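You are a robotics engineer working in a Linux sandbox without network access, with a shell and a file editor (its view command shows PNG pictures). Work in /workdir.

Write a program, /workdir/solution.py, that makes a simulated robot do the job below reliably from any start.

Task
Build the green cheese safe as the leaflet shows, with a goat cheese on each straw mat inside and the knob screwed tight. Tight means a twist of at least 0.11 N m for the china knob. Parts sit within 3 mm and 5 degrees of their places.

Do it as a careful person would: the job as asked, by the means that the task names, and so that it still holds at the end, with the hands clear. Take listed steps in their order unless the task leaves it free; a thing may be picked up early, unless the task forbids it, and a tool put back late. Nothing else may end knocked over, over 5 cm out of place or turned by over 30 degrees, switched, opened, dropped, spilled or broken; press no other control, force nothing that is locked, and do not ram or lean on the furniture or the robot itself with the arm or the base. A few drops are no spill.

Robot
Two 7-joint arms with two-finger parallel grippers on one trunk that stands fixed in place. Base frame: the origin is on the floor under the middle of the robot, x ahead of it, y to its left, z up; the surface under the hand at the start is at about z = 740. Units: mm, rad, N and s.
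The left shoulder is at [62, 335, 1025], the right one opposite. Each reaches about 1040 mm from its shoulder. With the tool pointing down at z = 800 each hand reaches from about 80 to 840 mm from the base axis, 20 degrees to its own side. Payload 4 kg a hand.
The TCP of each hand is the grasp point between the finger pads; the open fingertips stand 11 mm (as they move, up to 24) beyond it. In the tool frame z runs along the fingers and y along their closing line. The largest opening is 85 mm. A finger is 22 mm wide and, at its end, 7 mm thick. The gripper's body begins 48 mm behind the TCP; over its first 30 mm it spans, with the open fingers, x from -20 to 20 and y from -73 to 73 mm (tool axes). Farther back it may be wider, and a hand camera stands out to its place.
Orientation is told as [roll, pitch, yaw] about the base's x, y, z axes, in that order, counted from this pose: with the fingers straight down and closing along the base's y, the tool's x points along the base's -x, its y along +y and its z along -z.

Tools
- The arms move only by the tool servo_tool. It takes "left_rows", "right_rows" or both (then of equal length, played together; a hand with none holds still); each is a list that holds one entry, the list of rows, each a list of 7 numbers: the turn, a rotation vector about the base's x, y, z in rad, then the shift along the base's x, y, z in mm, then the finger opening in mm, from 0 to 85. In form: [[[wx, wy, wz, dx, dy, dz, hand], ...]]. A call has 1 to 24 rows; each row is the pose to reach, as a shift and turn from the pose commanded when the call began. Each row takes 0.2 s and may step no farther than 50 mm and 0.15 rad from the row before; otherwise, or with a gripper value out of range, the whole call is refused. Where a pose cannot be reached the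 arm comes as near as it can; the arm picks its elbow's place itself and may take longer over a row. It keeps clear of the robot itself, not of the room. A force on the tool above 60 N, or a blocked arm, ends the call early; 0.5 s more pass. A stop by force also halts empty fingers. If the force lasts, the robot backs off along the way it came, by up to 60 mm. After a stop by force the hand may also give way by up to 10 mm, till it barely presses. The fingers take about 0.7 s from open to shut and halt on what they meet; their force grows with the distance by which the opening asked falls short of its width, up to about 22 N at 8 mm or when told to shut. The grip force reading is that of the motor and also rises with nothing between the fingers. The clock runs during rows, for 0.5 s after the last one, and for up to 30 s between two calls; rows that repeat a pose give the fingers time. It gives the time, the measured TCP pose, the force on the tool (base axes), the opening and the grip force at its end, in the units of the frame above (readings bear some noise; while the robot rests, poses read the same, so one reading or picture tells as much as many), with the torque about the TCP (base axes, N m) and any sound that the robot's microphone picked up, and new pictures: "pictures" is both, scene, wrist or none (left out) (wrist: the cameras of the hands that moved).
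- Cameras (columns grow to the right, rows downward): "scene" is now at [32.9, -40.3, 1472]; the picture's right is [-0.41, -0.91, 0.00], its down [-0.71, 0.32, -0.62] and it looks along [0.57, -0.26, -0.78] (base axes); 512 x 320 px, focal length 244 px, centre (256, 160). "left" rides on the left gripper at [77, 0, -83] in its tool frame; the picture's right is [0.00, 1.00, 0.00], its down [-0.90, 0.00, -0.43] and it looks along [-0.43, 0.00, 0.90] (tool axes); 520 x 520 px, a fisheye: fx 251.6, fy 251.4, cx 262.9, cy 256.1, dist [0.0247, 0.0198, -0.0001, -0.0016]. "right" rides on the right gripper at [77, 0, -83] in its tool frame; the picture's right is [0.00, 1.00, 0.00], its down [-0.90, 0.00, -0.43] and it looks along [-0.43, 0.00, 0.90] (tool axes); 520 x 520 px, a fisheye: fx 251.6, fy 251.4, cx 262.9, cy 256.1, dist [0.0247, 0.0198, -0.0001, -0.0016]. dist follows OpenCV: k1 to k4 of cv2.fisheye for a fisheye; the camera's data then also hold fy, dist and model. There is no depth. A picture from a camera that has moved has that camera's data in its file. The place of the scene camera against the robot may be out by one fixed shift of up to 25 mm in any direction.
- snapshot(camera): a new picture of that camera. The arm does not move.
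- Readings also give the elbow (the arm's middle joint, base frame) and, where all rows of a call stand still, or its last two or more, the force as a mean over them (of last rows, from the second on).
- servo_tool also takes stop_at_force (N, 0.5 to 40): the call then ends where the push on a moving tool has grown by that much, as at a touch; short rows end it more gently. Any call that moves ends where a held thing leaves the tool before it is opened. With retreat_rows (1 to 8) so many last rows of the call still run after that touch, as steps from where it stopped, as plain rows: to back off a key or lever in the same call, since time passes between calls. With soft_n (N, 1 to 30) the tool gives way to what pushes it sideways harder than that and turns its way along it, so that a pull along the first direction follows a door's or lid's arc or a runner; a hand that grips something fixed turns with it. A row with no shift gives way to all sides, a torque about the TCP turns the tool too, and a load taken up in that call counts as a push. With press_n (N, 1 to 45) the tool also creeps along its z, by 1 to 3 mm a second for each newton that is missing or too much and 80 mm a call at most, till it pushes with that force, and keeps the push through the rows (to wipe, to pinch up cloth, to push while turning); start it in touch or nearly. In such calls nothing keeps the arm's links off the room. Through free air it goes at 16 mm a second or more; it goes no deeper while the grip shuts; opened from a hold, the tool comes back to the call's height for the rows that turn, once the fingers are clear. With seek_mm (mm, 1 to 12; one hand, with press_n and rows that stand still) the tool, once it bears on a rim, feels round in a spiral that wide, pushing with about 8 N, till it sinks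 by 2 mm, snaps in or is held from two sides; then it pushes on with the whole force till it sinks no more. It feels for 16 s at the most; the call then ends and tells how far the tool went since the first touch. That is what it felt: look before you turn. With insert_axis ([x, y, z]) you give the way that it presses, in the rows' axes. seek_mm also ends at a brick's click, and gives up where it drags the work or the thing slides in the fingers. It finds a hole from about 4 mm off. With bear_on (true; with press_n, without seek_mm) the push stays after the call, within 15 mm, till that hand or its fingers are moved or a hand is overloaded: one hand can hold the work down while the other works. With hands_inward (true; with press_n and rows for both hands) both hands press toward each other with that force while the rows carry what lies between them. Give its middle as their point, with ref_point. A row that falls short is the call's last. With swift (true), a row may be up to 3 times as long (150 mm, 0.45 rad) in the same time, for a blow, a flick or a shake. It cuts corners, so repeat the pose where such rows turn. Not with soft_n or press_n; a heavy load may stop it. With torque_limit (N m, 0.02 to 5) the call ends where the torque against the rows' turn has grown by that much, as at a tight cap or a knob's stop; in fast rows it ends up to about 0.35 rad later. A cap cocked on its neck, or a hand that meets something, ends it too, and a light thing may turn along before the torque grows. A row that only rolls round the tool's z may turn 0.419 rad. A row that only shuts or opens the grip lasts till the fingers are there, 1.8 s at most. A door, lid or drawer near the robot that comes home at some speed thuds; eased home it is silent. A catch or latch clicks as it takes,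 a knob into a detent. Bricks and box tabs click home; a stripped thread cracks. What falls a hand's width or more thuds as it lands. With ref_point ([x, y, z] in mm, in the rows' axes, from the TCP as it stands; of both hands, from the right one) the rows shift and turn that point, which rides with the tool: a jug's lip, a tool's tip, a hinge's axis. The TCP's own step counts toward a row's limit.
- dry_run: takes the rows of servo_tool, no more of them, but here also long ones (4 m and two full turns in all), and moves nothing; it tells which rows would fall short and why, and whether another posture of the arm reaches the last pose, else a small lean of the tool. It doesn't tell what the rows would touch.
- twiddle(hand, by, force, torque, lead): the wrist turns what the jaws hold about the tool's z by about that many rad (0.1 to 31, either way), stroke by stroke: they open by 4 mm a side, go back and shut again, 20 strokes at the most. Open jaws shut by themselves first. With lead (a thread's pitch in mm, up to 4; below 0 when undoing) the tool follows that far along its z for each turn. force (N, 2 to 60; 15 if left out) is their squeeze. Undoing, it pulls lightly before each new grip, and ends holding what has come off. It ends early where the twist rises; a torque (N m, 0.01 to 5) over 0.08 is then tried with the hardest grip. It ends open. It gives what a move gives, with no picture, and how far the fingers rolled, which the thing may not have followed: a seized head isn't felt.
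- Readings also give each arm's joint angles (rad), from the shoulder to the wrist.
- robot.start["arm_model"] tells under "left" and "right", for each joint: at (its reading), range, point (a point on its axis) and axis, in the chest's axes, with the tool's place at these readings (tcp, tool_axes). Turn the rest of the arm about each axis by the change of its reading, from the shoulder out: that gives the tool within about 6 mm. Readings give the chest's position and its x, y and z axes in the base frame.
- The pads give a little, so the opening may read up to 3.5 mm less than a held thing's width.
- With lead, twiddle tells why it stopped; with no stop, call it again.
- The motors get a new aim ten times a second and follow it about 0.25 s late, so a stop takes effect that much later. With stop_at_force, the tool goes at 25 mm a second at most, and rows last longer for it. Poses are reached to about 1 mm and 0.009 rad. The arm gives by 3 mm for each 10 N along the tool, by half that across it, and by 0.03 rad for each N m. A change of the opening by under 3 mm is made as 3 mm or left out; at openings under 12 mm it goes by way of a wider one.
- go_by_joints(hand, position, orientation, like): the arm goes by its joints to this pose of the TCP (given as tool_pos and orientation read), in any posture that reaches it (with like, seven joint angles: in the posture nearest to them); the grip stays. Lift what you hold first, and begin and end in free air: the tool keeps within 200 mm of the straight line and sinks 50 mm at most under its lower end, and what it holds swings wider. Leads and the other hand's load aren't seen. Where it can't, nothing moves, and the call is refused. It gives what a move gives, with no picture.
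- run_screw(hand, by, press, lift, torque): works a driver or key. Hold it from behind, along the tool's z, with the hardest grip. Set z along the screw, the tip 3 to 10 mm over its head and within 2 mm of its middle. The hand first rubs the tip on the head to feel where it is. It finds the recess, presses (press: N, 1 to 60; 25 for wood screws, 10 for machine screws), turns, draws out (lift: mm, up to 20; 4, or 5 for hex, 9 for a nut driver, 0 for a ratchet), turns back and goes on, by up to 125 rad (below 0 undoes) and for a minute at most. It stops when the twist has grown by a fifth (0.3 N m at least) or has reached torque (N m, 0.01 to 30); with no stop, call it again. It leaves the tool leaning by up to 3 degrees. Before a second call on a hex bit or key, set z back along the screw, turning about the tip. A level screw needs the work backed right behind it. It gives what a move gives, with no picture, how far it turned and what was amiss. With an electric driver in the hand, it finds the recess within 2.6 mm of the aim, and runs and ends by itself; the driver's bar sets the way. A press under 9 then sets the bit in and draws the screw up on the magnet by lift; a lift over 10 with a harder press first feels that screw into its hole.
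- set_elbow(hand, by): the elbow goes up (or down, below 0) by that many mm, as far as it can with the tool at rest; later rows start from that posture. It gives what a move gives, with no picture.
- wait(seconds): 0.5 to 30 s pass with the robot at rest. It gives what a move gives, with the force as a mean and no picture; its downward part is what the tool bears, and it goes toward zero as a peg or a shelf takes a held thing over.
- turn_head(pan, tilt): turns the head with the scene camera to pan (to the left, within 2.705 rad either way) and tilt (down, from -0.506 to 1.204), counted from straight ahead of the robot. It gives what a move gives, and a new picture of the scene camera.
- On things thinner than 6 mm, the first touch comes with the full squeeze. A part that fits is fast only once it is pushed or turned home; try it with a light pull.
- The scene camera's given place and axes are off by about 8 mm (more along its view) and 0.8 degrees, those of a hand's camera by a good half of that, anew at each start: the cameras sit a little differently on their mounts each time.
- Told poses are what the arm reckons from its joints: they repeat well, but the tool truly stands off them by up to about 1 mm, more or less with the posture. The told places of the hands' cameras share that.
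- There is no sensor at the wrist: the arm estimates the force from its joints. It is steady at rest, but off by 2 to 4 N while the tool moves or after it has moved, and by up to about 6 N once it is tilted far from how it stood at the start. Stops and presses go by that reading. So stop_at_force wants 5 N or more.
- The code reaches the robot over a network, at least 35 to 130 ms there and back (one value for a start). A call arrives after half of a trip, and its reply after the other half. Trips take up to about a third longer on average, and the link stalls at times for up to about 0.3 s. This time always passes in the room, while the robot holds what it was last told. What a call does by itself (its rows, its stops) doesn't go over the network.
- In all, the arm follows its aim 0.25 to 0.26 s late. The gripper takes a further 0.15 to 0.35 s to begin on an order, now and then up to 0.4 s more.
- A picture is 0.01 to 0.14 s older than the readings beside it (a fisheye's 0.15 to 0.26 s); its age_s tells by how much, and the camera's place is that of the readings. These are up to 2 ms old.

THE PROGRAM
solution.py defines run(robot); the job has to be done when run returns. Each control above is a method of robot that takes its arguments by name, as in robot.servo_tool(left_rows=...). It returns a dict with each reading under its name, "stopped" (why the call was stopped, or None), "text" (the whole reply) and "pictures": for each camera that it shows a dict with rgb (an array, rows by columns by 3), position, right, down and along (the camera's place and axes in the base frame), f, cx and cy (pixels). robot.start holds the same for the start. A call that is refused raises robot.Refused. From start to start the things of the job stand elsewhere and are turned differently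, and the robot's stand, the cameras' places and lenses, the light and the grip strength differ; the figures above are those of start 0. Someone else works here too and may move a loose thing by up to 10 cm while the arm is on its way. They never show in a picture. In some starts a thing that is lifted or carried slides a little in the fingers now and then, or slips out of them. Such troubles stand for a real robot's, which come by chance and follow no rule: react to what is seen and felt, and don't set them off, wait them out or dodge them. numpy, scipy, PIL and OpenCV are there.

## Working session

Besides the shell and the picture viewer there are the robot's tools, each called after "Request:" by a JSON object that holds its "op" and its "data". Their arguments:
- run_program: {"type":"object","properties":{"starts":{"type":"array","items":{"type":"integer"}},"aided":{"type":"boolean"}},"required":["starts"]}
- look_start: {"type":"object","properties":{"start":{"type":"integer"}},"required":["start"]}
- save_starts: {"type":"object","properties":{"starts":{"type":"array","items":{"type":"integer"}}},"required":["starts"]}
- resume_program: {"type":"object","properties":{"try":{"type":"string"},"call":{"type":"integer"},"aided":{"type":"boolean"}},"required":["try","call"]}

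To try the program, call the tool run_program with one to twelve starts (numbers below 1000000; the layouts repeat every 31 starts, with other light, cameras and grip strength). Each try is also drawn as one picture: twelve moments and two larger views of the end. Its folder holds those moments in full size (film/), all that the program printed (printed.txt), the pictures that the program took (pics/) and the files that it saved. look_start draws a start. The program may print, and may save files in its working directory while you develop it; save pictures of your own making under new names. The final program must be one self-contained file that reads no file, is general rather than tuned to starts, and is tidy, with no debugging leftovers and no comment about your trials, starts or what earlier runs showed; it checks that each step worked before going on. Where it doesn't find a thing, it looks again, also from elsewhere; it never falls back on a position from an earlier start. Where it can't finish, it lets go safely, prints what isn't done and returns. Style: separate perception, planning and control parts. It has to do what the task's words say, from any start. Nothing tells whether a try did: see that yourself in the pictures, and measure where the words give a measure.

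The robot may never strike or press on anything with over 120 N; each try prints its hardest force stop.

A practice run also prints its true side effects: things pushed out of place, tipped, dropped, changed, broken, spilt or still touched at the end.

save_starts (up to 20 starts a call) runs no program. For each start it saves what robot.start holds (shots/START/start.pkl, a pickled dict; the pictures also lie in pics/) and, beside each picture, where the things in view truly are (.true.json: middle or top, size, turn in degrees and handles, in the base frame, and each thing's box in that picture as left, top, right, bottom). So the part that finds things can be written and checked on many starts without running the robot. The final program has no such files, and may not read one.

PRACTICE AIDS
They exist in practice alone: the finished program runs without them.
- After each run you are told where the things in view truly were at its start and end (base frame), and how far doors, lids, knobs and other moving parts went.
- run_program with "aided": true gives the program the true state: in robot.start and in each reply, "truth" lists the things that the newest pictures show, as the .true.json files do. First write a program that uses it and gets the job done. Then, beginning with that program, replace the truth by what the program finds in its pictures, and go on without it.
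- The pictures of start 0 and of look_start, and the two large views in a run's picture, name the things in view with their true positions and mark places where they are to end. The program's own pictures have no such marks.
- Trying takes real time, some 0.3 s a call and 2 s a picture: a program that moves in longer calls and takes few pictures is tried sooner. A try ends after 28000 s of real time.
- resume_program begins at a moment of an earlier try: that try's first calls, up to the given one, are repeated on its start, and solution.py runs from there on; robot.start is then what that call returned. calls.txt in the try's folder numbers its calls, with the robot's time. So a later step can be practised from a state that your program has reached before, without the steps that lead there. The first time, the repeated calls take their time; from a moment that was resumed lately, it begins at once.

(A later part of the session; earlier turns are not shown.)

```bash
cd /workdir && cat src/g_job.py && cat dev/build.py && cat dev/devtail.py
```

```text
# =====================================================================================
# The job
# =====================================================================================

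SPARE_TRIES = 10
FAR_OUT = 30.0


class Job:
    """The leaflet's steps, in their order."""

    def __init__(self, robot):
        self.worker = Worker(robot)
        self.room, self.planner, self.hands = self.worker.room, self.worker.planner, self.worker.hands
        self.troubles, self.pulls = (Hitch, robot.Refused), 0
        room = self.room
        self.steps = [("lay the cheeses on the mats", room.cheeses, room.floor, MAT_PLACES),
                      ("stand the posts in the floor", room.posts, room.floor, POST_PLACES),
                      ("slide the panels between the posts", room.panels, room.floor, PANEL_PLACES),
                      ("set the roof on the posts", [room.roof], room.floor, [ROOF_PLACE]),
                      ("screw the knob tight", [room.knob], room.roof, [KNOB_PLACE])]

    def attempt(self, action, *arguments):
        """Tells whether an action went through."""
        try:
            action(*arguments)
        except self.troubles as trouble:
            print(f"Hitch: {trouble}")
            return False
        return True

    def build(self):
        if any(self.attempt(self.worker.get_ready) for _ in range(3)):
            while self.steps and self.fill(*self.steps[0][1:]):
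                self.steps.pop(0)

    def fill(self, parts, bearer, places):
        """Sets a part into each place, looking round anew after a hitch; tells whether all are in."""
        sure = True
        for _ in range(len(parts) + SPARE_TRIES):
            free = [place for place in places
                    if not any(part.built and distance(part.place, place) < 5 for part in parts)]
            if not free:
                break
            sure = ((sure or self.attempt(self.worker.survey))
                    and self.attempt(self.add, [part for part in parts if part.known and not part.built], bearer, free))
        return all(part.built for part in parts)

    def add(self, parts, bearer, free):
        """Brings one part to the farthest free place, or sees to one that is on the bearer but not yet right."""
        worker = self.worker
        for thing in self.room.things:
            if thing.upset:
                return worker.recover(thing)
        if not parts or not bearer.known:
            raise Hitch(f"a part for the {bearer.name}, or the {bearer.name} itself, was not found")
        arm = min(self.hands, key=lambda hand: np.linalg.norm(hand.arm.wrist(parts[0].pose))).arm
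        free = sorted(free, key=lambda place: -np.linalg.norm(arm.wrist(bearer.pose @ place)))
        astray = [part for part in parts if part.bearer is bearer]
        if astray and not any(hand.thing for hand in self.hands):
            parts, free = astray[:1], sorted(free, key=lambda place: distance(place, astray[0].place))
            if self.inspect(parts[0], free[0]):
                return
        elif self.too_far(parts[0]):
            handles = [post for post in self.room.posts if post.built]
            if handles:
                self.pulls += 1
                return worker.draw_near(min(handles, key=lambda post: np.linalg.norm(arm.wrist(post.pose))))
            free.reverse()
        hand, place = self.fetch(parts, bearer, free[0])
        part = hand.thing
        if part.name == "cheese":
            worker.lay(hand, bearer, place)
        else:
            worker.insert(hand, bearer, place)
            if part is self.room.knob:
                part.built = worker.screw(hand)
                return
            worker.let_go(hand, bearer, place)
        worker.check(hand, part)
        part.built = in_place(part.place, place)
        note("built", part.built, (inverse(place) @ part.place)[:3, 3], part)  #DEV

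    def too_far(self, part):
        """Whether the floor should be drawn nearer before this part goes in."""
        return (part.name in ("post", "panel") and self.pulls < 2 and not any(hand.thing for hand in self.hands)
                and self.room.holder.known and self.planner.shortfall(self.room.floor.pose) > FAR_OUT
                and np.linalg.norm(self.planner.pull()) > 15)

    def inspect(self, part, place):
        """Looks closely at a part on its bearer, and screws on with a knob; tells whether the part may stay."""
        worker, knob = self.worker, part is self.room.knob
        move = self.planner.move([part], part.bearer.pose @ place, upright=knob)
        if not move:
            raise Hitch(f"no hand gets at the {part.name} on the {part.bearer.name}")
        worker.approach(move.hand, part, move.grip)
        if knob:
            worker.reach_round(move.hand, part, move.hand.pose, part.pose @ move.grip)
            part.built = worker.screw(move.hand)
        else:
            part.built = in_place(part.place, place)
        return knob or part.built

    def fetch(self, parts, bearer, place):
        """Gets a part into a hand that can set it in; gives that hand, and the place as turned for its grip."""
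        worker, planner = self.worker, self.planner
        upright = parts[0] is self.room.knob
        for hand in self.hands:
            if hand.thing:
                goal = planner.placing(hand, bearer.pose @ place)
                if goal is None:
                    worker.put_back(hand)
                    raise Hitch("a part could not be set in as it was held")
                return hand, inverse(bearer.pose) @ goal
        move = planner.move(parts, bearer.pose @ place, upright)
        if not move and parts[0].name in ("cheese", "roof", "knob"):
            relay = planner.relay(parts[0], bearer.pose @ place, upright)
            note("relay", relay and relay.place[:3, 3])  #DEV
            if relay:
                worker.take(relay.hand, relay.thing, relay.grip)
                worker.lay(relay.hand, None, relay.place)
                worker.check(relay.hand, relay.thing)
                move = planner.move(parts, bearer.pose @ place, upright)
        if not move:
            raise Hitch(f"no grip takes a {parts[0].name} to its place")
        note("move", move.thing.name, move.hand.name, move.cost, np.degrees(np.pi - tilt_of(move.grip)), move.place[:3, 3])  #DEV
        place = inverse(bearer.pose) @ move.place
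        worker.take(move.hand, move.thing, move.grip)
        return move.hand, place

    def wind_up(self):
        """Returns what a hand still holds, and takes the hands clear."""
        for hand in self.hands:
            any(not hand.thing or self.attempt(self.worker.put_back, hand) for _ in range(2))
        for hand in self.hands:
            self.attempt(self.worker.stand_by, [hand])


def run(robot):
    job = Job(robot)
    job.build()
    job.wind_up()
    if job.steps:
        print("Not done: " + "; ".join(step[0] for step in job.steps) + ".")
    else:
        print("The cheese safe is built and its knob is tight.")
import glob,sys,re
s=''.join(open(f).read().rstrip('\n')+'\n\n\n' for f in sorted(glob.glob('/workdir/src/*.py'))).rstrip('\n')+'\n'
if 'dev' in sys.argv: s+=open('/workdir/dev/devtail.py').read()
else: s=''.join(l for l in s.splitlines(True) if not l.rstrip().endswith('#DEV'))
compile(s,'solution.py','exec'); open('/workdir/solution.py','w').write(s); print(len(s.splitlines()),'lines')


# ---- development wrapper ----
import pickle as _pk, time as _tm, traceback as _tb
_DEV = {"t": 0.0, "n": 0, "truth": [], "file": None}
_NAMES = {'floor':'cheese safe floor','roof':'cheese safe roof','cheese':'goat cheese','knob':'china knob','post':'grooved post','panel':'gauze panel','holder':'post holder','rack':'panel holder','leaflet':'cheese safe leaflet'}
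_MID = {'floor':14,'roof':28.5,'cheese':16,'knob':17,'post':50,'panel':49.5,'holder':10,'rack':12,'leaflet':132}
def _fmt(a):
    if isinstance(a, Room): return ' '.join(_fmt(t) for t in a.things if not t.bearer)
    if isinstance(a, Thing):
        if not a.known: return f'<{a.name} ?>'
        c = carry(a.pose, (96 * (a.name == 'leaflet'), 0, _MID[a.name])); s = '<%s %.0f,%.0f,%.0f' % (a.name, *c)
        T = [t for t in _DEV['truth'] if t['name'] == _NAMES[a.name]]
        if T:
            u = min(T, key=lambda u: np.linalg.norm(c - u['centre'])); per = {'post':360,'floor':180,'panel':180}.get(a.name, 90)
            s += ' err %.1f,%.1f,%.1f' % tuple(c - u['centre']) + ('' if a.name in ROUND else ' y%.0f' % wrap(np.degrees(yaw_of(a.pose)) - u['yaw'], per)) + ' t%d' % u['tilt']
        return s + '>'
    if isinstance(a, (float, np.floating)): return '%.3f' % a if abs(a) < .1 else '%.2f' % a if abs(a) < 10 else '%.1f' % a
    if isinstance(a, (np.ndarray, list, tuple)): return '[' + ' '.join(_fmt(x) for x in a) + ']'
    return str(a)
def note(*a):
    line = '%d %.0fs ' % (_DEV['n'], _DEV['t']) + ' '.join(_fmt(x) for x in a)
    if _DEV['file']: _DEV['file'].write(line + '\n'); _DEV['file'].flush()
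    elif _DEV.get('echo'): print(line)
import os as _os, re as _re, random as _rnd
_DROPS = {}
_m = _re.search(r'start(\d+)', _os.getcwd()); _START = int(_m.group(1)) if _m else -1
def _inject(name, args):
    for h in ('left', 'right'):
        rows = args.get(h + '_rows', [[]])[0] if name == 'servo_tool' else []
        if len(rows) == 4 and abs(rows[-1][5] - 22) < .1: _DEV['takes'] = _DEV.get('takes', 0) + 1; _DEV['armed'] = h
        elif rows and _DEV.get('armed') == h:
            _DEV['armed'] = None
            if _DEV['takes'] in _DEV['drops']:
                j = _rnd.Random(_START * 31 + _DEV['takes']).randrange(max(1, len(rows) - 2)); del rows[j + 4:]
                for r in rows[j:]: r[6] = _DEV['last'][h + '_gripper_width'] + 14
                return h, _DEV['takes'], j
class _Recorder:
    def __init__(s, robot):
        s._r = robot; s.start = robot.start; s.Refused = robot.Refused; s._f = open('log.pk', 'wb'); s._keep('start', {}, robot.start)
    def _keep(s, name, args, reply):
        _pk.dump((name, args, reply), s._f); s._f.flush()
    def __getattr__(s, name):
        def call(**args):
            _DEV['n'] += 1
            hit = _inject(name, args)
            try: reply = getattr(s._r, name)(**args)
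            except s.Refused as e:
                s._keep(name, args, str(e)); note('REFUSED', name, e); raise
            if hit: reply = dict(reply); reply['stopped'] = 'injected: the held thing left the tool'; note('INJECTED', hit)
            _DEV['last'] = reply if 'left_gripper_width' in reply else _DEV['last']
            s._keep(name, args, dict(reply)); _DEV['t'] = reply.get('time_s', _DEV['t'])
            if reply.get('truth'): _DEV['truth'] = reply['truth']
            if 'sound' in reply.get('text', '') or 'heard' in reply.get('text', ''): note('SOUND', [l for l in reply['text'].split('\n') if 'sound' in l or 'heard' in l])
            return reply
        return call
_run = run
_print = print
def print(*a):
    _print(*a)
    if _DEV['file']: note('PRINT', *a)
def run(robot):
    _DEV['file'] = open('notes.txt', 'w'); _DEV['last'] = robot.start
    _DEV['drops'] = [_START % 100] if 1000 <= _START < 100000 else []
    note('start', _START, _os.getcwd())
    try: _run(_Recorder(robot))
    except Exception:
        note('CRASH', _tb.format_exc()); raise
    finally: _print('time', _DEV['t'], 'calls', _DEV['n'], 'cpu', round(_tm.process_time()))
class _Done(BaseException): pass
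def _state(w):
    R = w.room; ix = lambda b: None if b is None else R.things.index(b) if b in R.things else b.name
    return dict(n=_DEV['n'], takes=_DEV.get('takes', 0), front=R.front, mounts={h.name: h.mount for h in w.hands}, aims={h.name: h.aim for h in w.hands},
                things=[(ix(t.bearer), t.place, t.built, t.upset, t.last_seen, [(ix(b), p) for b, p in t.seats]) for t in R.things])
_survey, _ready, _recover = Worker.survey, Worker.get_ready, Worker.recover
def _saving(self, views=None):
    if views is None: _pk.dump(_state(self), open('state%d.pk' % _DEV['n'], 'wb')); note('STATE saved')
    return _survey(self, views)
def _restoring(self):
    S = _STATES.get(_START)
    if not S or _DEV['last']['time_s'] < 5: return _ready(self)
    R = self.room; ob = lambda b: None if b is None else R.things[b] if isinstance(b, int) else [h for h in self.hands if h.name == b][0]
    _DEV['n'], _DEV['drops'], R.front = S['n'], [], S['front']
    for h in self.hands: h.mount[:] = S['mounts'][h.name]; h.aim = S['aims'][h.name]
    for t, (b, p, built, upset, seen, seats) in zip(R.things, S['things']):
        t.bearer, t.place, t.built, t.upset, t.last_seen, t.seats = ob(b), p, built, upset, seen, [(ob(b), p) for b, p in seats]
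        if isinstance(b, str): t.bearer.thing = t
    self.survey()
def _stopping(self, thing):
    _recover(self, thing)
    if _STOP and not any(t.upset for t in self.room.things): print('RECOVERED', _fmt(thing)); raise _Done()
Worker.survey, Worker.get_ready, Worker.recover = _saving, _restoring, _stopping
_STATES, _STOP = {}, False
_run2 = run
def run(robot):
    try: _run2(robot)
    except _Done: pass
```

```bash
cd /workdir && python3 dev/build.py dev && cat src/d_find.py
```

```text
2279 lines
SEARCH_CORNER, SEARCH_CELL, SEARCH_SIZE = np.array([300.0, -690.0]), 3.0, (250, 460)
FULL_CONTRAST = 0.15


class Slices:
    """Pictures blended on level planes. What lies at a plane's height shows sharp on it, seen from above."""

    def __init__(self, views):
        self.views, self.planes = views, {}
        self.grid = np.stack(np.indices(SEARCH_SIZE), axis=-1) * SEARCH_CELL + SEARCH_CORNER
        self.casts = [np.median(image[weight >= 0.3 * weight.max()], axis=0)
                      for image, weight in (self._lay(view, 0.0) for view in views)]

    def _lay(self, view, height):
        points = np.dstack([self.grid, np.full(SEARCH_SIZE, TABLE + height)])
        pixels = view.project(points)
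        nearness = 1e5 / np.sum((points - view.pose[:3, 3]) ** 2, axis=2)
        return view.sample(view.planes, pixels), view.sample(view.clear, pixels, cv2.INTER_NEAREST) * nearness

    def at(self, height, gains):
        """How much of a colour shows at a height over the table."""
        if height not in self.planes:
            total, weights = 0.0, 1e-6
            for view, cast in zip(self.views, self.casts):
                image, weight = self._lay(view, height)
                total, weights = total + (image - cast) * weight[..., None], weights + weight[..., None]
            self.planes[height] = cv2.GaussianBlur((total / weights).astype(np.float32), (0, 0), 0.6)
        return self.planes[height] @ np.float32(gains)

    def spots(self, probes, yaws, count):
        """The level poses at which most probes find their contrast, best first, each with its score."""
        rim = int(max(np.linalg.norm([inside, outside], axis=1).max() for _, _, inside, outside in probes)
                  / SEARCH_CELL) + 1
        images = {key: np.pad(self.at(*key) / FULL_CONTRAST, rim) for key in {probe[:2] for probe in probes}}
        best, best_yaw = np.full(SEARCH_SIZE, -1.0), np.zeros(SEARCH_SIZE)
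        for yaw in yaws:
            turn, score = spin(yaw * UP)[:2, :2] / SEARCH_CELL, 0.0
            for height, gains, *places in probes:
                inside, outside = (images[height, gains][i:i + SEARCH_SIZE[0], j:j + SEARCH_SIZE[1]]
                                   for i, j in np.round(places @ turn.T).astype(int) + rim)
                score = score + np.tanh(inside - outside) / len(probes)
            best_yaw[score > best] = yaw
            best = np.maximum(best, score)
        found = []
        for _ in range(count):
            cell = np.unravel_index(best.argmax(), SEARCH_SIZE)
            found.append((flat(*self.grid[cell], TABLE, best_yaw[cell]), float(best[cell])))
            best[np.linalg.norm(self.grid - self.grid[cell], axis=2) < 25] = -1
        return found


# A probe compares two places on a slice: (height, gains of the channels, inside, outside).
GREENER, REDDER, WHITER, WOODIER = (0, 1, 0), (0, -1, 0), (0.1, 0, 0.7), (0, 0, -1)
DARKER, PALER = (-0.4, 0, 0), (0.3, 0.7, 0)


def round_probes(height, gains, inner, outer, centre=(0, 0), count=12):
    return [(height, gains, centre + inner * way[:2], centre + outer * way[:2]) for way in ring(1, 0, count)]


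def side_probes(height, gains, start, end, inner, outer, count):
    """Probes along a straight edge, with the outside on its right."""
    outward = unit(np.subtract(end, start)[::-1] * (1.0, -1.0))
    return [(height, gains, place - inner * outward, place + outer * outward)
            for place in np.linspace(start, end, 2 * count + 1)[1::2]]


def oblong_probes(height, gains, half_x, half_y, count):
    corners = np.array([(-1, -1), (1, -1), (1, 1), (-1, 1)]) * (half_x, half_y)
    return [probe for start, end in zip(corners, np.roll(corners, -1, axis=0))
            for probe in side_probes(height, gains, start, end, 5, 8, count)]


def plate_probes(height):
    return (oblong_probes(height, GREENER, PLATE_HALF, PLATE_HALF, 4)
            + [probe for corner in CORNERS for probe in round_probes(height, DARKER, 3, 13, corner, 4)])


def moved_probes(probes, pose):
    turn, place = pose[:2, :2], pose[:2, 3]
    return [(round(height + pose[2, 3]), gains, turn @ inside + place, turn @ outside + place)
            for height, gains, inside, outside in probes]


FLOOR_PROBES = plate_probes(FLOOR_HEIGHT)
ROOF_PROBES = plate_probes(ROOF_PLATE) + round_probes(42, REDDER, 8, 34)
CHEESE_PROBES = round_probes(28, WHITER, 18, 34)
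KNOB_PROBES = round_probes(28, WHITER, 10, 23)
POST_PROBES = [(height, WOODIER, np.array([0, 6 * side]), np.array([0, 24 * side]))
               for height in (0, 40, 78) for side in (-1, 1)]
PANEL_PROBES = [(93, GREENER, np.array([x, 0]), np.array([x * reach, side])) for x in (-51, -18, 18, 51)
                for reach, side in ((1, -12), (1, 12), (1.4, 0)) if side or abs(x) > 50]
HOLDER_PROBES = [(HOLDER_HEIGHT, PALER, np.array([-20, y]), np.array([-36, y])) for y in np.linspace(-98, 98, 8)]
RACK_PROBES = [(24, PALER, np.array([67 * side, y]), np.array([82 * side, y]))
               for y in (-42, 0, 42) for side in (-1, 1)]
LEAFLET_PROBES = (side_probes(0, WHITER, (0, 210), (0, -210), 6, 7, 24)
                  + [probe for z in (0, 42) for side in (-1, 1) for probe in side_probes(
                      z, WHITER, *[(0.36 * z + x, 210 * side) for x in (30, 5)[::side]], 8, 12, 2)])

# How each kind of thing is searched for: its probes, and the yaws at which it may stand on the table.
LOOKS = {
    "roof": (ROOF_PROBES, degrees(0, 90, 4)),
    "floor": (FLOOR_PROBES, degrees(0, 90, 4)),
    "rack": (RACK_PROBES, degrees(-180, 180, 4)),
    "holder": (HOLDER_PROBES, degrees(-80, 81, 4)),
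    "leaflet": (LEAFLET_PROBES, degrees(-40, 41, 2)),
    "cheese": (CHEESE_PROBES, [0.0]),
    "knob": (KNOB_PROBES, [0.0]),
    "post": (POST_PROBES, None),
    "panel": (PANEL_PROBES, None),
}

# How far a thing may lie off its expected pose: on the table, in a seat, and between the fingers.
NEAR, NEAR_ROUND, NEAR_REACHES = (10, 10, 0.7, 0.002, 0.002, 0.1), (10, 10, 0.5, 0, 0, 0), (16, 9, 5, 3, 2)
IN_SEAT, ROUND_IN_SEAT = (1.5, 1.5, 1, 0, 0, 0.01), (4, 4, 0.5, 0, 0, 0)
IN_HAND = {
    "post": (2.5, 1.2, 7, 0.004, 0.05, 0.006),
    "panel": (2.5, 1.2, 9, 0.004, 0.05, 0.006),
    "roof": (2.5, 1.2, 4, 0.01, 0.05, 0.04),
    "knob": (2, 1.2, 3, 0, 0.03, 0),
}
ANYHOW = (3, 3, 3, 0.05, 0.05, 0.05)
VIEW_ERROR = (1, 1, 1, 0.003, 0.003, 0.003)


def mats_turn(views, floor):
    """The turn of the floor's frame that brings the mats, which are yellower than the floor, to their places."""
    yellowness = np.zeros(2)
    for view in views:
        patches = [carry(floor @ turned(turn) @ place, lathe((0, 7), (0, 14)))
                   for turn in (0, QUARTER) for place in MAT_PLACES]
        colours, seen = view.colours(np.vstack(patches), Shape())
        if seen.all():
            yellowness -= (colours[:, GREENNESS] + colours[:, BLUENESS]).reshape(2, -1).mean(axis=1)
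    return turned(QUARTER * yellowness.argmax())


GROOVE_PROBES = [np.array([(x, y, z) for x, z in line for y in (-8.5, 0, 8.5)], float) for line in (
    [(13.3, z) for z in range(25, 96, 10)], [(x, POST_BODY + 0.3) for x in (9, 10, 11)])]


def grooves_seen(view, post, others):
    """How surely each side of a post is grooved (above 0) or plain: a groove is a dark stripe and a dark notch."""
    grooved = np.zeros(4)
    fit = Fit([view], POST, post, (3, 3, 3, 0.01, 0.01, 0), others, reaches=(4, 3, 2))
    if fit.support < 10:
        return grooved
    others = others + POST.at(fit.pose)
    for side, probes in itertools.product(range(4), GROOVE_PROBES):
        points = carry(fit.pose @ turned(side * QUARTER), probes)
        colours, seen = view.colours(points, others)
        light, seen = colours[:, LIGHT].reshape(-1, 3), seen.reshape(-1, 3).all(axis=1)
        left, middle, *_, last = view.project(points[[0, 1, -2]])
        (a, b), (c, d) = middle - left, unit(last - middle)
        width = abs(a * d - b * c)
        if width > 2.5 and seen.mean() > 0.4:
            darkness = np.median((light[:, [0, 2]].min(axis=1) - light[:, 1])[seen])
            grooved[side] += width * np.clip(darkness - 0.28, -0.2, 0.2)
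    return grooved


def grooves_turn(views, post, others):
    """The turn of a post's frame that points its x and y out of the grooves, and how clearly they show."""
    grooved = sum(grooves_seen(view, post, others) for view in views)
    merits = [grooved @ np.roll((1, 1, -1, -1), side) for side in range(4)]
    return turned(QUARTER * np.argmax(merits)), np.diff(np.sort(merits))[-1]


class Body:
    """Something that stands by itself or is borne by another. `place` is its pose on its bearer, None if unknown."""

    def __init__(self, name, bearer=None, place=None):
        self.name, self.bearer, self.place = name, bearer, place

    @property
    def root(self):
        return self.bearer.root if self.bearer else self

    @property
    def known(self):
        return self.place is not None and self.root.place is not None

    @property
    def pose(self):
        return self.bearer.pose @ self.place if self.bearer else self.place

    def put(self, pose, bearer=None):
        self.bearer, self.place = bearer, inverse(bearer.pose) @ pose if bearer else pose


class Thing(Body):
    """A part or a stand. Its seats are where, as (bearer, place), it was last taken from and was to go.

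    It is upset while it lies anyhow after a fall, or is on its way back from there.
    """

    def __init__(self, name, bearer=None, place=None):
        super().__init__(name, bearer, place)
        self.shape, self.stand, self.seats = SHAPES[name], bearer, []
        self.built, self.upset, self.last_seen = False, False, None

    def lose(self):
        """Forgets where the thing is, but for the spot at which to look for it."""
        self.last_seen = self.pose if self.known else self.last_seen
        self.bearer, self.place, self.built, self.upset = None, None, False, False


class Room:
    """What is known of the things on the table."""

    def __init__(self):
        self.roof, self.floor, self.rack, self.holder, self.leaflet, *self.cheeses, self.knob = self.things = [
            Thing(name) for name in ("roof", "floor", "rack", "holder", "leaflet", "cheese", "cheese", "knob")]
        self.posts = [Thing("post", self.holder, slot) for slot in POST_SLOTS]
        self.panels = [Thing("panel", self.rack, slot) for slot in PANEL_SLOTS]
        self.things += self.posts + self.panels
        self.front, self.random = np.inf, np.random.default_rng(0)

    def load(self, thing):
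        """The thing and all that it bears, each with its pose in the thing's frame."""
        return [(thing, np.eye(4))] + [(upper, other.place @ place) for other in self.things if other.bearer is thing
                                       for upper, place in self.load(other)]

    def whole(self, thing):
        """The shape of a thing with its load. Parts on the floor have backgrounds of their own colours."""
        shapes = [thing.shape]
        for part, place in self.load(thing)[1:]:
            shape = part.shape.at(place)
            if part.root is self.floor and part is not self.roof:
                shape = shape.unseen() if part.name == "panel" else shape.uncued()
            shapes.append(shape)
        return join(shapes)

    def around(self, *things):
        """The bodies of everything but these things and their loads."""
        left_out = [part for thing in things for part, _ in self.load(thing)]
        return join(other.shape.at(other.pose).unseen() for other in self.things
                    if other.known and other not in left_out)

    def fit(self, thing, views, pose=None, freedom=None, **options):
        if freedom is None:
            freedom = ROUND_ON_TABLE if thing.name in ROUND else ON_TABLE
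        return Fit(views, self.whole(thing), thing.pose if pose is None else pose, freedom,
                   self.around(thing), **options)

    def candidates(self, thing, slices, count):
        """Where the thing could stand on the table without being inside another."""
        probes = [probe for part, place in self.load(thing) for probe in moved_probes(LOOKS[part.name][0], place)]
        taken = [(other.pose, other.shape.solids[0]) for other in self.things
                 if other.known and other.root is other and other is not thing]
        return [pose for pose, _ in slices.spots(probes, LOOKS[thing.name][1], count)
                if all((planes @ inverse(there) @ (*pose[:2, 3], TABLE + 10, 1)).max() > 12
                       for there, (planes, _) in taken)]

    def search(self, thing, slices):
        """Looks all over the table for a thing that stands upright on it."""
        fits = [self.fit(thing, slices.views, pose) for pose in self.candidates(thing, slices, 8)[:5]]
        best = max(fits, key=lambda fit: fit.support / (fit.count + 20), default=None)
        note("search", thing.name, [(round(f.quality, 2), f.count, *f.pose[:3, 3].round().tolist()) for f in fits])  #DEV
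        if best and best.support > 25 and (best.shows or thing is self.leaflet and best.quality > 0.3):
            thing.put(best.pose)

    def free_slots(self, stand):
        return [slot for slot in (POST_SLOTS if stand is self.holder else PANEL_SLOTS)
                if all(distance(thing.place, slot) > 10 for thing in self.things if thing.bearer is stand)]

    def seats(self, thing):
        """The places, as (bearer, place), in which a fallen part may be left to the usual handling."""
        seats = [(thing.stand, slot) for slot in self.free_slots(thing.stand)] if thing.stand else []
        seats += thing.seats[1:] * (thing.name != "post")
        return [(bearer, place) for bearer, place in seats if bearer and bearer.known]

    def hunt(self, thing, views, spot, spreads):
        """The best fit of a part that may lie anyhow round a spot."""
        known = join(other.shape.at(other.pose) for other in self.things if other.known)
        printed = LEAFLET.at(self.leaflet.pose) if self.leaflet.known else Shape()
        poses = Swarm(thing.name, views, spot, spreads, known, printed, self.random).best(16)
        poses += [bearer.pose @ place for bearer, place in self.seats(thing)]
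        fits = [Fit(views, thing.shape.uncued(), pose, ANYHOW, known, (4, 3, 2, 2), frame(carry(pose, thing.shape.middle)))
                for pose in poses]
        note("hunt", thing.name, [(round(f.merit), round(f.quality, 2), *carry(f.pose, thing.shape.middle).round().tolist()) for f in sorted(fits, key=lambda f: -f.merit)[:4]])  #DEV
        return max(fits, key=lambda fit: fit.merit * fit.quality)

    def found(self, thing, pose):
        """Notes where a fallen part lies: in a seat, upright on the table, or upset."""
        pose = min((pose @ likeness for likeness in likenesses(thing.name)), key=tilt_of)
        thing.put(pose)
        thing.upset, thing.last_seen = True, None
        seats = self.seats(thing) + ([] if thing.stand else [(None, levelled(pose, TABLE))])
        for bearer, place in seats:
            seat = bearer.pose @ place if bearer else place
            on_stud = bearer is self.roof and pose[2, 3] < seat[2, 3] + STUD_TOP - BOSS_TOP
            if distance(pose, seat) < 3.5 and tilt_of(pose) < 0.05 and (on_stud or abs(pose[2, 3] - seat[2, 3]) < 3.5):
                thing.put(levelled(pose, pose[2, 3] if on_stud else seat[2, 3]), bearer)
                thing.upset = False
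        note("found", thing.upset, thing.bearer and thing.bearer.name, np.degrees(tilt_of(pose)), thing)  #DEV

    def find_plates(self, views):
        """The roof and the floor as (shape, rough pose), found without trusting the cameras' mounts."""
        slices, plates = Slices(views), []
        for plate in (self.roof, self.floor):
            plate.put(next(iter(self.candidates(plate, slices, 8)), None))
            plates += [(plate.shape, plate.pose)] * plate.known
        return plates

    def update(self, views):
        """Brings the things on the table up to date from views of all of it; tells which were not found."""
        slices, lost = Slices(views), []
        for thing in [thing for thing in self.things if not thing.bearer and not thing.upset]:
            fit = self.fit(thing, views) if thing.known else None
            note("update", thing.name, fit and (fit.quality, fit.count, fit.change))  #DEV
            if fit and fit.shows:
                thing.put(fit.pose)
            elif not (fit and thing is self.leaflet) and not thing.stand:
                lost.append((thing, thing.place))
                thing.place = None
        for thing, before in lost:
            if thing.last_seen is None:
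                self.search(thing, slices)
            if not thing.known and thing in (self.holder, self.rack) and len(self.load(thing)) == 1:
                thing.place = before
        if self.floor.known and len(self.load(self.floor)) == 1:
            self.floor.place = self.floor.place @ mats_turn(views, self.floor.pose)
        self.read_grooves(views)
        self.front = min(self.front, self.around().corners[:, 0].min())
        return [thing for thing, _ in lost if not thing.known]

    def read_grooves(self, views):
        for post in self.posts:
            if post.known and post.bearer is self.holder:
                turn, clearness = grooves_turn(views, post.pose, self.around(post))
                note("grooves", yaw_of(turn), clearness, post)  #DEV
                post.place = post.place @ turn if clearness > 1 else post.place

    def near_fit(self, base, view):
        fit = self.fit(base, [view], freedom=NEAR_ROUND if base.name in ROUND else NEAR, reaches=NEAR_REACHES)
        note("sight", base.name, fit.quality, fit.count, fit.change)  #DEV
        return fit

    def sight(self, thing, view):
        """Brings a thing up to date from one near view; gives its pose as that view has it, or None."""
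        base = thing.root
        fit = self.near_fit(base, view)
        if not fit.shows:
            return None
        seen = fit.pose @ inverse(base.pose) @ thing.pose
        base.put(levelled(fit.pose, TABLE))
        return seen

    def settle(self, thing, view, seen, freedom=None):
        """Measures where a thing sits on its bearer, given the bearer's pose in the view; tells if it shows."""
        freedom = freedom or (ROUND_IN_SEAT if thing.name in ROUND else IN_SEAT)
        fit = near_fits(view, self.whole(thing).uncued(), seen @ thing.place, freedom, self.around(thing))[0]
        note("settle", thing.name, fit.quality, fit.count, fit.change)  #DEV
        if fit.shows:
            place = inverse(seen) @ fit.pose
            thing.place = levelled(place, place[2, 3])
        return fit.shows

    def sight_held(self, thing, base, views, doubt):
        """Measures a held part and its base together, from above and from the side; tells what does not show."""
        tool, shape, others = thing.bearer.pose, thing.shape.uncued(), self.around(thing)
        pivot = flat(*tool[:3, 3], heading_of(tool))
        freedom = np.multiply(IN_HAND[thing.name], doubt)
        slight = np.minimum(freedom, (1.2, 1.2, 1.2, 0.01, 0.01, 0.01))
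        trials = [(guess, [Fit([view], shape, guess.pose, slight, others, (4, 3, 2), pivot) for view in views])
                  for first in views for guess in near_fits(first, shape, thing.pose, freedom, others, pivot)[:3]]
        guess, parts = max(trials, key=lambda trial: sum(fit.merit for fit in trial[1]) - trial[0].stray)
        note("held", thing.name, [(fit.quality, fit.count) for fit in parts], guess.change)  #DEV
        if not parts[-1 if parts[-1].count > 12 else 0].shows:
            return thing
        thing.put(guess.pose, thing.bearer)
        bases = [fit for fit in (self.near_fit(base, view) for view in views) if fit.shows and fit.count > 40]
        if not bases:
            return base
        part, ground = Leeway(guess.pose, freedom, pivot), Leeway(bases[0].pose, NEAR)
        errors = {view: Leeway(np.eye(4), VIEW_ERROR) for view in views}
        agreement = adjust([(fit.match(), leeway, errors[fit.views[0]])
                            for fits, leeway in ((parts, part), (bases, ground)) for fit in fits if fit.shows])
        base.put(levelled(ground.pose, TABLE))
        thing.put(raised(part.pose, TABLE - ground.pose[2, 3]), thing.bearer)
        note("adjusted", agreement, part.change, [e.change[:3] for e in errors.values()], thing, base)  #DEV
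        return None
```

```bash
cd /workdir && cat src/e_plan.py src/e_rescue.py
```

```text
# =====================================================================================
# Planning
# =====================================================================================

# How each kind of part is handled. height: of the grip on it; opening: before and after the grip;
# width: between the fingers; mouth: its height over its place where it begins to go in; hover: where it waits
# before that; rise: the hand's height over the grip for a look; period: the least turn that leaves it the same;
# yaws, leans: the grips that are tried.
Hold = namedtuple("Hold", "height opening width mouth hover rise period yaws leans")
HOLDS = {
    "cheese": Hold(27, 61, 49.3, 0, 22, 45, np.pi / 12, degrees(0, 360, 15), degrees(-36, 37, 12)),
    "post": Hold(85, 38, 26, 14, 38, 62, 2 * np.pi, degrees(0, 360, 90), degrees(-21, 22, 7)),
    "panel": Hold(86, 20, 6, 100, 128, 50, np.pi, degrees(0, 360, 180), degrees(-15, 16, 5)),
    "roof": Hold(51, 54, 34, 14, 36, 45, QUARTER, degrees(0, 360, 15), degrees(-10, 11, 5)),
    "knob": Hold(32, 52, 32.6, 12, 30, 45, np.pi / 12, degrees(0, 360, 15), degrees(-30, 31, 10)),
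}
Move = namedtuple("Move", "cost hand thing grip place")

SHOULDER = np.array([62.0, 335.0, 1025.0])
ARM_REACH, WRIST_BACK = 727.0, 309.5
ROLL_LEAST, ROLL_MOST, ROLL_SEAM = -0.15, 5.7, -0.4
CRUISE_HEIGHT, HANDS_APART = 930.0, 150.0
CAMERA_PLACE = np.array([77.0, 0.0, -83.0])


class Arm:
    """What an arm can reach. Its roll is the tool's yaw, counted inward from the way in which the arm points."""

    def __init__(self, side):
        self.side, self.shoulder = side, SHOULDER * (1, side, 1)

    def wrist(self, tool):
        return tool[:3, 3] - WRIST_BACK * tool[:3, 2] - self.shoulder

    def heading(self, tool):
        """The tool's yaw, unwound as the wrist has it, and the roll."""
        x, y, _ = self.wrist(tool)
        bearing = np.arctan2(y, x)
        roll = (self.side * (heading_of(tool) - bearing) - ROLL_SEAM) % (2 * np.pi) + ROLL_SEAM
        return bearing + self.side * roll, roll

    def slack(self, tool):
        """By how much the pose lies within reach."""
        in_range = ROLL_LEAST < self.heading(tool)[1] < ROLL_MOST
        return ARM_REACH - np.linalg.norm(self.wrist(tool)) if in_range else -np.inf

    def ceiling(self, tool):
        """The greatest height to which the tool could be raised."""
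        x, y, z = self.wrist(tool)
        return tool[2, 3] - z + np.sqrt(max(ARM_REACH ** 2 - x * x - y * y, 0))

    def clear_of(self, tool, other):
        """Whether the hand is well away from the other one, and on its own side of it."""
        axis = np.outer(np.linspace(0, -WRIST_BACK, 6), UP)
        gaps = carry(tool, axis)[:, None] - carry(other, axis)
        return self.side * gaps[-1, -1, 1] > 0 and np.linalg.norm(gaps, axis=2).min() > HANDS_APART

    def gazing(self, eye, target):
        """The handiest tool pose from which the camera, at the eye, sees the target beside the fingers."""
        gaze, sight = unit(np.array([-0.33, -0.45 * self.side, 0.83])), unit(target - eye)
        aimed = spin(unit(np.cross(gaze, sight)) * np.arccos(gaze @ sight))
        tools = [frame(eye, spin(sight * turn) @ aimed) @ frame(-CAMERA_PLACE) for turn in degrees(0, 360, 5)]
        return min(tools, key=lambda tool: abs(self.heading(tool)[1] - 0.6) + 3 * tool[2, 2])

    def lookouts(self, site):
        """Tool poses from which the camera sees a site on the table from the side, a corner first; the best first."""
        target = site[:3, 3] + 125 * UP
        corner = np.clip(2.1 + wrap(self.side * yaw_of(site) + QUARTER / 2 - 2.1, QUARTER), 1.7, 2.5)
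        for reach, aside in itertools.product((325, 365), (0, -0.25, 0.25, -0.5)):
            yield self.gazing(carry(flat(*target, self.side * (corner + aside)), (reach, 0, 200)), target)

    def overhead(self, eye, target):
        """The handiest tool pose that points down, more or less, and shows the target from the eye; or None."""
        tools = []
        for yaw, lean in itertools.product(degrees(0, 360, 20), (-0.3, 0, 0.3, 0.6)):
            tool = frame(eye) @ tool_pose(0, 0, 0, yaw, lean) @ frame(-CAMERA_PLACE)
            x, y, z = carry(inverse(tool), target) - CAMERA_PLACE
            tools += [tool] * bool(self.slack(tool) > 10 and -0.6 < x / z < 0.3 and abs(y / z) < 0.6)
        return min(tools, key=lambda tool: abs(self.heading(tool)[1] - 0.6), default=None)


@functools.lru_cache(None)
def gripper_skin(*openings):
    """The gripper at these openings, with its camera and the wrist, in the tool frame."""
    blocks = [slab((-130, 42.5, 26), (-70, 42.5, 26)) + (67.5, 0, 0), lathe((-300, 48), (-140, 60), (-84, 60)),
              slab((-205, 40, 47), (-140, 40, 47)) + (42, 0, 0)]
    return np.vstack([skin(block, 11) for block in blocks]
                     + [skin(block, 6) for opening in openings for block in gripper_blocks(opening)])


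def paced(poses, step, turn=0.14):
    """Even steps along a chain of poses, none longer than a step or a turn."""
    places, turns = np.array(poses)[:, :3, 3], Rotation.from_matrix(np.array(poses)[:, :3, :3])
    lengths = np.maximum(np.linalg.norm(np.diff(places, axis=0), axis=1) / step,
                         (turns[1:] * turns[:-1].inv()).magnitude() / turn)
    along = np.r_[0, np.cumsum(lengths + 1e-6)]
    stops = np.linspace(0, along[-1], int(np.ceil(along[-1])) + 1)[1:]
    places = np.column_stack([np.interp(stops, along, values) for values in places.T])
    return [frame(*pair) for pair in zip(places, Slerp(along, turns)(stops).as_matrix())]


def sweep(arm, start, end, bow, haste):
    """A close chain of poses from start to end, bowed aside, and turning early (haste under 1) or late."""
    first, last = arm.heading(start)[0], arm.heading(end)[0]
    count = 2 + int(max((distance(start, end) + 2 * np.linalg.norm(bow)) / 12, abs(last - first) / 0.1))
    shares = np.linspace(0, 1, count)
    turning = np.clip(shares / haste, 0, 1) if haste < 1 else np.clip(1 - (1 - shares) * haste, 0, 1)
    leans = Slerp([0, 1], Rotation.from_matrix([spin(-first * UP) @ start[:3, :3], spin(-last * UP) @ end[:3, :3]]))
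    turns = Rotation.from_rotvec(np.outer(first + (last - first) * turning, UP)) * leans(turning)
    places = (np.outer(1 - shares, start[:3, 3]) + np.outer(shares, end[:3, 3])
              + np.outer(4 * shares * (1 - shares), (*bow, 0)))
    return [frame(*pair) for pair in zip(places, turns.as_matrix())]


def overpass(arm, chain, bodies, relief, margin, cruise):
    """The chain at heights at which each body clears the relief by its gap, or None where that is out of reach."""
    heights, ceilings = np.array([(pose[2, 3], arm.ceiling(pose)) for pose in chain]).T
    ceilings += max(0.0, min(heights[0] + 6 - ceilings[0], 20))
    needs = heights + [max(relief.depth(carry(pose, body), margin) + gap for body, gap in bodies) for pose in chain]
    needs = np.max([needs, np.r_[needs[1:], 0], np.r_[0, needs[:-1]]], axis=0)
    if (needs > ceilings).any() or not all(np.isfinite(arm.slack(pose)) for pose in chain[len(chain) // 4:]):
        return None
    wanted = np.maximum(needs, np.r_[heights[0], np.full(len(chain) - 2, cruise), heights[-1]])
    wanted = np.minimum(np.maximum.accumulate(wanted), np.maximum.accumulate(wanted[::-1])[::-1])
    steps = np.arange(len(chain))
    wanted = np.max(wanted - 12 * np.abs(steps - steps[:, None]), axis=1)
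    return [raised(pose, by) for pose, by in zip(chain, np.minimum(wanted, ceilings) - heights)]


def route(arm, start, end, gripper, load, relief):
    """Three legs of poses from start to end: straight up, over all that is in the way, straight down; or None.

    A load is given room to slide down in the fingers, as far as the arm's reach allows.
    """
    bows = [np.zeros(2)] + [way[:2] for reach in (50, 110) for way in ring(reach, 0, 8)]
    for (margin, gap), bow, haste in itertools.product(((14, 32), (8, 22), (8, 8), (4, 5)), bows, (1, 0.5, 2)):
        bodies, cruise = ([(gripper, margin)], CRUISE_HEIGHT) if load is None else ([(gripper, margin), (load, gap)], 0)
        chain = overpass(arm, sweep(arm, start, end, bow, haste), bodies, relief, margin, cruise)
        if chain:
            return [[start, chain[0]], chain, [chain[-1], end]]
    return None


def crowding(relief, points):
    """The cost of having these points near to other bodies, or None if they would touch."""
    return next((cost for margin, cost in ((12, 0), (6, 1.5), (2, 5)) if relief.depth(points, margin) < -2), None)


def stances(arm, name, pose, relief, lift, upright=False):
    """The grips, as (yaw, lean), by which the arm can hold a part at a pose and lift it; each with cost and yaw."""
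    hold, found = HOLDS[name], {}
    body = gripper_skin(hold.opening, hold.width)
    for yaw, lean in itertools.product(hold.yaws, [0.0] if upright else hold.leans):
        tool = pose @ tool_pose(0, 0, hold.height, yaw, lean)
        slack = arm.slack(raised(tool, lift))
        nearness = crowding(relief, carry(tool, body)) if slack > 0 else None
        if nearness is not None:
            heading, roll = arm.heading(tool)
            found[yaw, lean] = (nearness + 0.3 * abs(roll - 0.8) + 14 * abs(lean) + 0.1 * max(0, 20 - slack), heading)
    return found


class Planner:
    """Chooses hands, grips and ways. `can_follow(hand, legs)` asks the robot whether a way is within reach."""

    def __init__(self, room, hands, can_follow):
        self.room, self.hands, self.can_follow, self.failed = room, hands, can_follow, []

    def distrust(self, tool):
        """The cost of a grip for being like those that have failed."""
        return 6.0 * sum(np.linalg.norm((tool - other)[:3, 3]) < 20 and np.linalg.norm(turn_between(tool, other)) < 0.3
                         for other in self.failed)

    def relief(self, *left_out):
        return Relief(self.room.around(*left_out, *self.hands))

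    def way(self, hand, end, opening):
        """The legs by which a hand gets from where it is to a pose, with what it holds."""
        load = carry(hand.thing.place, part_skin(hand.thing.name)) if hand.thing else None
        return route(hand.arm, hand.pose, end, gripper_skin(hand.aim, opening), load, self.relief())

    def choices(self, thing, place, upright):
        """The best move of each hand and lean that takes the thing to the place, as far as its two ends go."""
        hold, relief, best = HOLDS[thing.name], self.relief(thing), {}
        for hand in self.hands:
            picks = stances(hand.arm, thing.name, thing.pose, relief, hold.rise, upright)
            lift = max(hold.rise, hold.hover)
            drops = stances(hand.arm, thing.name, place, relief, lift, upright) if picks else {}
            now = hand.arm.heading(hand.pose)[0]
            doubts = {pick: self.distrust(thing.pose @ tool_pose(0, 0, hold.height, *pick)) for pick in picks}
            for ((yaw, lean), (first, turn)), ((last_yaw, last_lean), (last, last_turn)) in itertools.product(
                    picks.items(), drops.items()):
                if lean == last_lean and abs(wrap(last_yaw - yaw, hold.period)) < 1e-3:
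                    cost = first + last + doubts[yaw, lean] + 0.4 * abs(turn - now) + 0.8 * abs(last_turn - turn)
                    key = (hand, lean, round(last_turn))
                    if key not in best or cost < best[key].cost:
                        best[key] = Move(cost, hand, thing, tool_pose(0, 0, hold.height, yaw, lean),
                                         place @ turned(last_yaw - yaw))
        return list(best.values())

    def carrying(self, move):
        """The legs of a move from the grip to the part's place, or None."""
        hold, thing = HOLDS[move.thing.name], move.thing
        load = carry(inverse(move.grip), part_skin(thing.name))
        start, end = thing.pose @ move.grip, move.place @ move.grip
        legs = route(move.hand.arm, start, raised(end, hold.hover), gripper_skin(hold.width), load, self.relief(thing))
        return legs and legs + [[raised(end, hold.hover), end]]

    def move(self, things, place, upright=False):
        """The cheapest move that takes one of the things to the place, or None."""
        moves = [move for thing in things for move in self.choices(thing, place, upright)]
        for move in sorted(moves, key=lambda move: move.cost)[:20]:
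            hold, grip = HOLDS[move.thing.name], move.thing.pose @ move.grip
            above = raised(grip, hold.rise)
            carrying = self.carrying(move)
            fetching = carrying and self.way(move.hand, above, hold.opening)
            if fetching and self.can_follow(move.hand, fetching + [[above, grip]] + carrying):
                return move
        return None

    def free_spots(self, thing, near):
        """Places on the table, among the things on it, where the thing could be set down; the nearest first."""
        relief = self.relief(thing)
        corners = self.room.around(*self.hands).corners
        (_, right, _), (back, left, _) = corners.min(axis=0), corners.max(axis=0)
        spots = [flat(x, y, TABLE) for x in np.arange(self.room.front + 30, min(back, 750), 25)
                 for y in np.arange(right + 50, left - 30, 25)]
        spots = [spot for spot in spots if relief.depth(carry(spot, part_skin(thing.name)), 24) <= 0]
        return sorted(spots, key=lambda spot: distance(spot, near))

    def relay(self, thing, place, upright=False):
        """A move to a spot on the table from which a new grip, of either hand, takes the thing to the place."""
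        before = thing.bearer, thing.place
        for spot in self.free_spots(thing, place)[:80]:
            thing.put(spot)
            onward = [move for move in self.choices(thing, place, upright) if move.cost < 9]
            onward = any(self.carrying(move) for move in sorted(onward, key=lambda move: move.cost)[:3])
            thing.bearer, thing.place = before
            move = onward and self.move([thing], spot)
            if move:
                return move
        return None

    def placing(self, hand, place):
        """The best of the turns of a place that are the same for the held part, or None if none is in reach."""
        thing, relief, options = hand.thing, self.relief(), []
        hold, now = HOLDS[thing.name], hand.arm.heading(hand.pose)[0]
        for turn in np.arange(0, 2 * np.pi - 1e-3, hold.period):
            tool = place @ turned(turn) @ inverse(thing.place)
            points = carry(tool, gripper_skin(hold.opening, hold.width))
            if hand.arm.slack(raised(tool, hold.hover)) > -4 and relief.depth(points, 2) < 0:
                nearness = sum(relief.depth(points, margin) > -2 for margin in (6, 12))
                options.append((2 * nearness + abs(hand.arm.heading(tool)[0] - now), turn))
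        return next((place @ turned(turn) for _, turn in sorted(options) if self.way(
            hand, raised(place @ turned(turn), hold.hover) @ inverse(thing.place), hand.aim)), None)

    def shortfall(self, floor):
        """By how much the farthest place of a post or panel lies out of reach for an upright grip."""
        arm = min(self.hands, key=lambda hand: np.linalg.norm(hand.arm.wrist(self.room.holder.pose))).arm
        tools = [floor @ place @ tool_pose(0, 0, HOLDS[name].height + max(HOLDS[name].hover, HOLDS[name].rise))
                 for name, places in (("post", POST_PLACES), ("panel", PANEL_PLACES)) for place in places]
        return max(0.0, max(np.linalg.norm(arm.wrist(tool)) for tool in tools) - ARM_REACH + 10)

    def pull(self):
        """The shift along one of its sides that brings the floor best within reach, without meeting anything."""
        floor, relief = self.room.floor.pose, self.relief(self.room.floor)
        options = [(self.shortfall(floor), np.zeros(3))]
        for side in range(4):
            for length in range(10, 140, 5):
                shift = length * (floor @ turned(side * QUARTER))[:3, 0]
                points = carry(shifted(floor, shift), part_skin("floor"))
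                if relief.depth(points, 6) > 0.5 or points[:, 0].min() < self.room.front - 25:
                    break
                options.append((self.shortfall(shifted(floor, shift)) + 0.1 * length, shift))
        return min(options, key=lambda option: option[0])[1]


# Grips for parts that lie anyhow: places (x, z) on the part with the greatest and least lean there, in degrees;
# how far the fingertips go beyond that place; and by how much the jaws may stand askew to the part as they shut.
Clasps = namedtuple("Clasps", "places depths skews")
CLASPS = {
    "cheese": Clasps([(0, 16, 0, 90)], (12, 7), [0]),
    "post": Clasps([(0, z, 0, 90) for z in (82, 66, 50)], (18, 10, 3.5), [0]),
    "panel": Clasps([(x, 86, 0, 55 if x <= 0 else 20) for x in (0, -22, 22, -44, 44)]
                    + [(-46, z, 55, 55) for z in (70, 52)], (15, 4), (0, -15, 15, -30, 30, -42, 42, -52, 52)),
    "roof": Clasps([(0, 38, 0, 30)], (7,), [0]),
    "knob": Clasps([(0, 23, 0, 90)], (16, 7), [0]),
}
Clasp = namedtuple("Clasp", "cost grip tool opening lift")
Rescue = namedtuple("Rescue", "cost hand pose clasp bearer place")
STEEPEST, RUN_UP = np.radians(62), 45.0


def backed(tool, by):
    return tool @ frame((0, 0, -by))


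@functools.lru_cache(None)
def clasps(name):
    """For each grip: the tool's pose on the part as the fingers shut, their opening before, and the lift after.

    A panel that lies too flat for the jaws is taken askew by a free edge; it swings into them as it is lifted.
    """
    hold, options, points, found = HOLDS[name], CLASPS[name], part_skin(name, 3), []
    tip = finger_length(hold.width)
    for (rank, (x, z, least, most)), depth, lean, skew in itertools.product(
            enumerate(options.places), options.depths, (0, 15, 30, 45, 55, 90), np.radians(options.skews)):
        if least <= lean <= most and not (skew and depth > min(options.depths)):
            for side in {-1, 1} if x or lean else {1}:
                grip = backed(tool_pose(side * x, 0, z, 0, side * np.radians(lean)), tip - depth)
                tool, width = backed(backed(grip, 8 - tip) @ frame(turn=spin((skew, 0, 0))), tip - 8), hold.width
                if skew:
                    local = carry(inverse(tool), points)
                    within = local[(np.abs(local[:, 0]) < 12) & (local[:, 2] < tip + 1), 1]
                    tool, width = tool @ frame((0, (within.min() + within.max()) / 2, 0)), np.ptp(within)
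                cost = 0.25 * rank + 0.08 * (options.depths[0] - depth) + 4 * np.radians(lean) ** 2 + 7 * skew ** 2
                found += [Clasp(cost, turned(yaw) @ grip, turned(yaw) @ tool, 2 * round(width / 2) + 9.0,
                                25 + 125 * abs(np.sin(skew))) for yaw in hold.yaws if width < 60]
    return found


class Rescuer:
    """Plans how a fallen part gets to one of some sites, which are on a stand or on the table."""

    def __init__(self, planner, thing, sites, stand=None):
        self.planner, self.thing, self.stand, self.hold = planner, thing, stand, HOLDS[thing.name]
        self.relief, self.watches, self.drops = planner.relief(thing), {}, {}
        yaws = degrees(0, 360, 90) if thing.name == "roof" else self.hold.yaws
        self.places = [site @ turned(yaw) for site in sites for yaw in yaws]

    @classmethod
    def homeward(cls, planner, thing):
        """For a rescue into the part's stand or, if it has none, upright on the table."""
        room, stand = planner.room, thing.stand
        if stand:
            return cls(planner, thing, [stand.pose @ slot for slot in room.free_slots(stand) if stand.known], stand)
        origins = [place for bearer, place in thing.seats[:1] if not bearer
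                   and planner.relief(thing).depth(carry(place, part_skin(thing.name)), 8) <= 0]
        return cls(planner, thing, origins + planner.free_spots(thing, thing.pose)[:40:5])

    def halfway(self):
        """A rescuer that lays the part on its side at a site from which this one can take it on."""
        shape, sites = self.thing.shape, []
        lying = frame(shape.corners[:, 1].max() * UP, spin((QUARTER, 0, 0))) @ frame(-shape.middle)
        for spot, yaw in itertools.product(self.planner.free_spots(self.thing, self.thing.pose)[:60:2],
                                           degrees(0, 360, 45)):
            site = spot @ turned(yaw) @ lying
            if len(sites) < 6 and self.relief.depth(carry(site, part_skin(self.thing.name)), 16) < 1:
                sites += [site] * (len(self.rescues(site, 4)) == 4)
        return Rescuer(self.planner, self.thing, sites)

    def picks(self, pose):
        """The ways of taking the part from a pose, as (cost, hand, its frame for that, clasp); the cheapest first."""
        covered = Relief(self.planner.room.around(self.thing, *self.planner.hands) + self.thing.shape.at(pose))
        found = []
        for there, clasp in itertools.product([pose @ each for each in likenesses(self.thing.name)],
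                                              clasps(self.thing.name)):
            tool = there @ clasp.tool
            slope, body = np.pi - tilt_of(tool), gripper_skin(clasp.opening, self.hold.width)
            if slope < STEEPEST and self.relief.depth(carry(tool, body), 2) < -2:
                costs = [crowding(relief, carry(backed(tool, by), body))
                         for relief, by in ((self.relief, 0), (self.relief, RUN_UP / 2), (covered, RUN_UP))]
                for hand in self.planner.hands if None not in costs else ():
                    slack = min(map(hand.arm.slack, (tool, backed(tool, RUN_UP), raised(tool, clasp.lift + 20))))
                    cost = (clasp.cost + max(costs) + 4 * slope ** 2 + 0.3 * abs(hand.arm.heading(tool)[1] - 0.8)
                            + 0.03 * max(0, 60 - slack) + self.planner.distrust(tool))
                    found += [(cost, hand, there, clasp)] * bool(slack > 0)
        return sorted(found, key=lambda pick: pick[0])

    def watched(self, hand, place, tool):
        """Whether the other hand could look on while this one sets the part into its stand."""
        other, = (each.arm for each in self.planner.hands if each is not hand)
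        key = (hand, *place[:2, 3].round())
        if key not in self.watches:
            self.watches[key] = [pose for pose in other.lookouts(levelled(place, TABLE)) if other.slack(pose) > 0]
        return any(other.clear_of(pose, tool) for pose in self.watches[key][:6])

    def places_for(self, hand, grip):
        """Where the hand could set the part down with this grip, as (cost, yaw of the tool, place)."""
        key, body = (hand, grip.tobytes()), gripper_skin(self.hold.opening, self.hold.width)
        if key not in self.drops:
            self.drops[key] = []
            for place in self.places:
                tool = place @ grip
                over = raised(tool, max(self.hold.hover, self.hold.rise))
                feasible = np.pi - tilt_of(tool) < STEEPEST and hand.arm.slack(over) > 0
                cost = crowding(self.relief, carry(tool, body)) if feasible else None
                if cost is not None and (not self.stand or self.watched(hand, place, over)):
                    heading, roll = hand.arm.heading(tool)
                    self.drops[key].append((cost + 0.3 * abs(roll - 0.8) + distance(place, self.thing.pose) / 200,
                                            heading, place))
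        return self.drops[key]

    def rescues(self, pose, count):
        """Picks from a pose, each with its best place; the cheapest first."""
        found, stand = [], self.stand
        for cost, hand, there, clasp in self.picks(pose):
            first = hand.arm.heading(there @ clasp.tool)[0]
            drops = [(more + 0.5 * abs(last - first), place) for more, last, place in self.places_for(hand, clasp.grip)]
            if drops:
                more, place = min(drops, key=lambda drop: drop[0])
                found.append(Rescue(cost + more, hand, there, clasp, stand, inverse(stand.pose) @ place if stand else place))
                if len(found) == count:
                    break
        return sorted(found, key=lambda rescue: rescue.cost)

    def plan(self):
        """The cheapest rescue that the robot can follow, or None."""
        for rescue in self.rescues(self.thing.pose, 60)[:30]:
            hand, clasp = rescue.hand, rescue.clasp
            tool = rescue.pose @ clasp.tool
            start, lifted = backed(tool, RUN_UP), raised(tool, clasp.lift)
            end = (rescue.bearer.pose @ rescue.place if rescue.bearer else rescue.place) @ clasp.grip
            carrying = route(hand.arm, lifted, raised(end, self.hold.hover), gripper_skin(self.hold.width),
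                             carry(inverse(clasp.grip), part_skin(self.thing.name)), self.relief)
            fetching = carrying and self.planner.way(hand, start, clasp.opening)
            if fetching and self.planner.can_follow(hand, fetching + [[start, tool], [tool, lifted]] + carrying
                                                    + [[raised(end, self.hold.hover), end]]):
                return rescue
        return None
```

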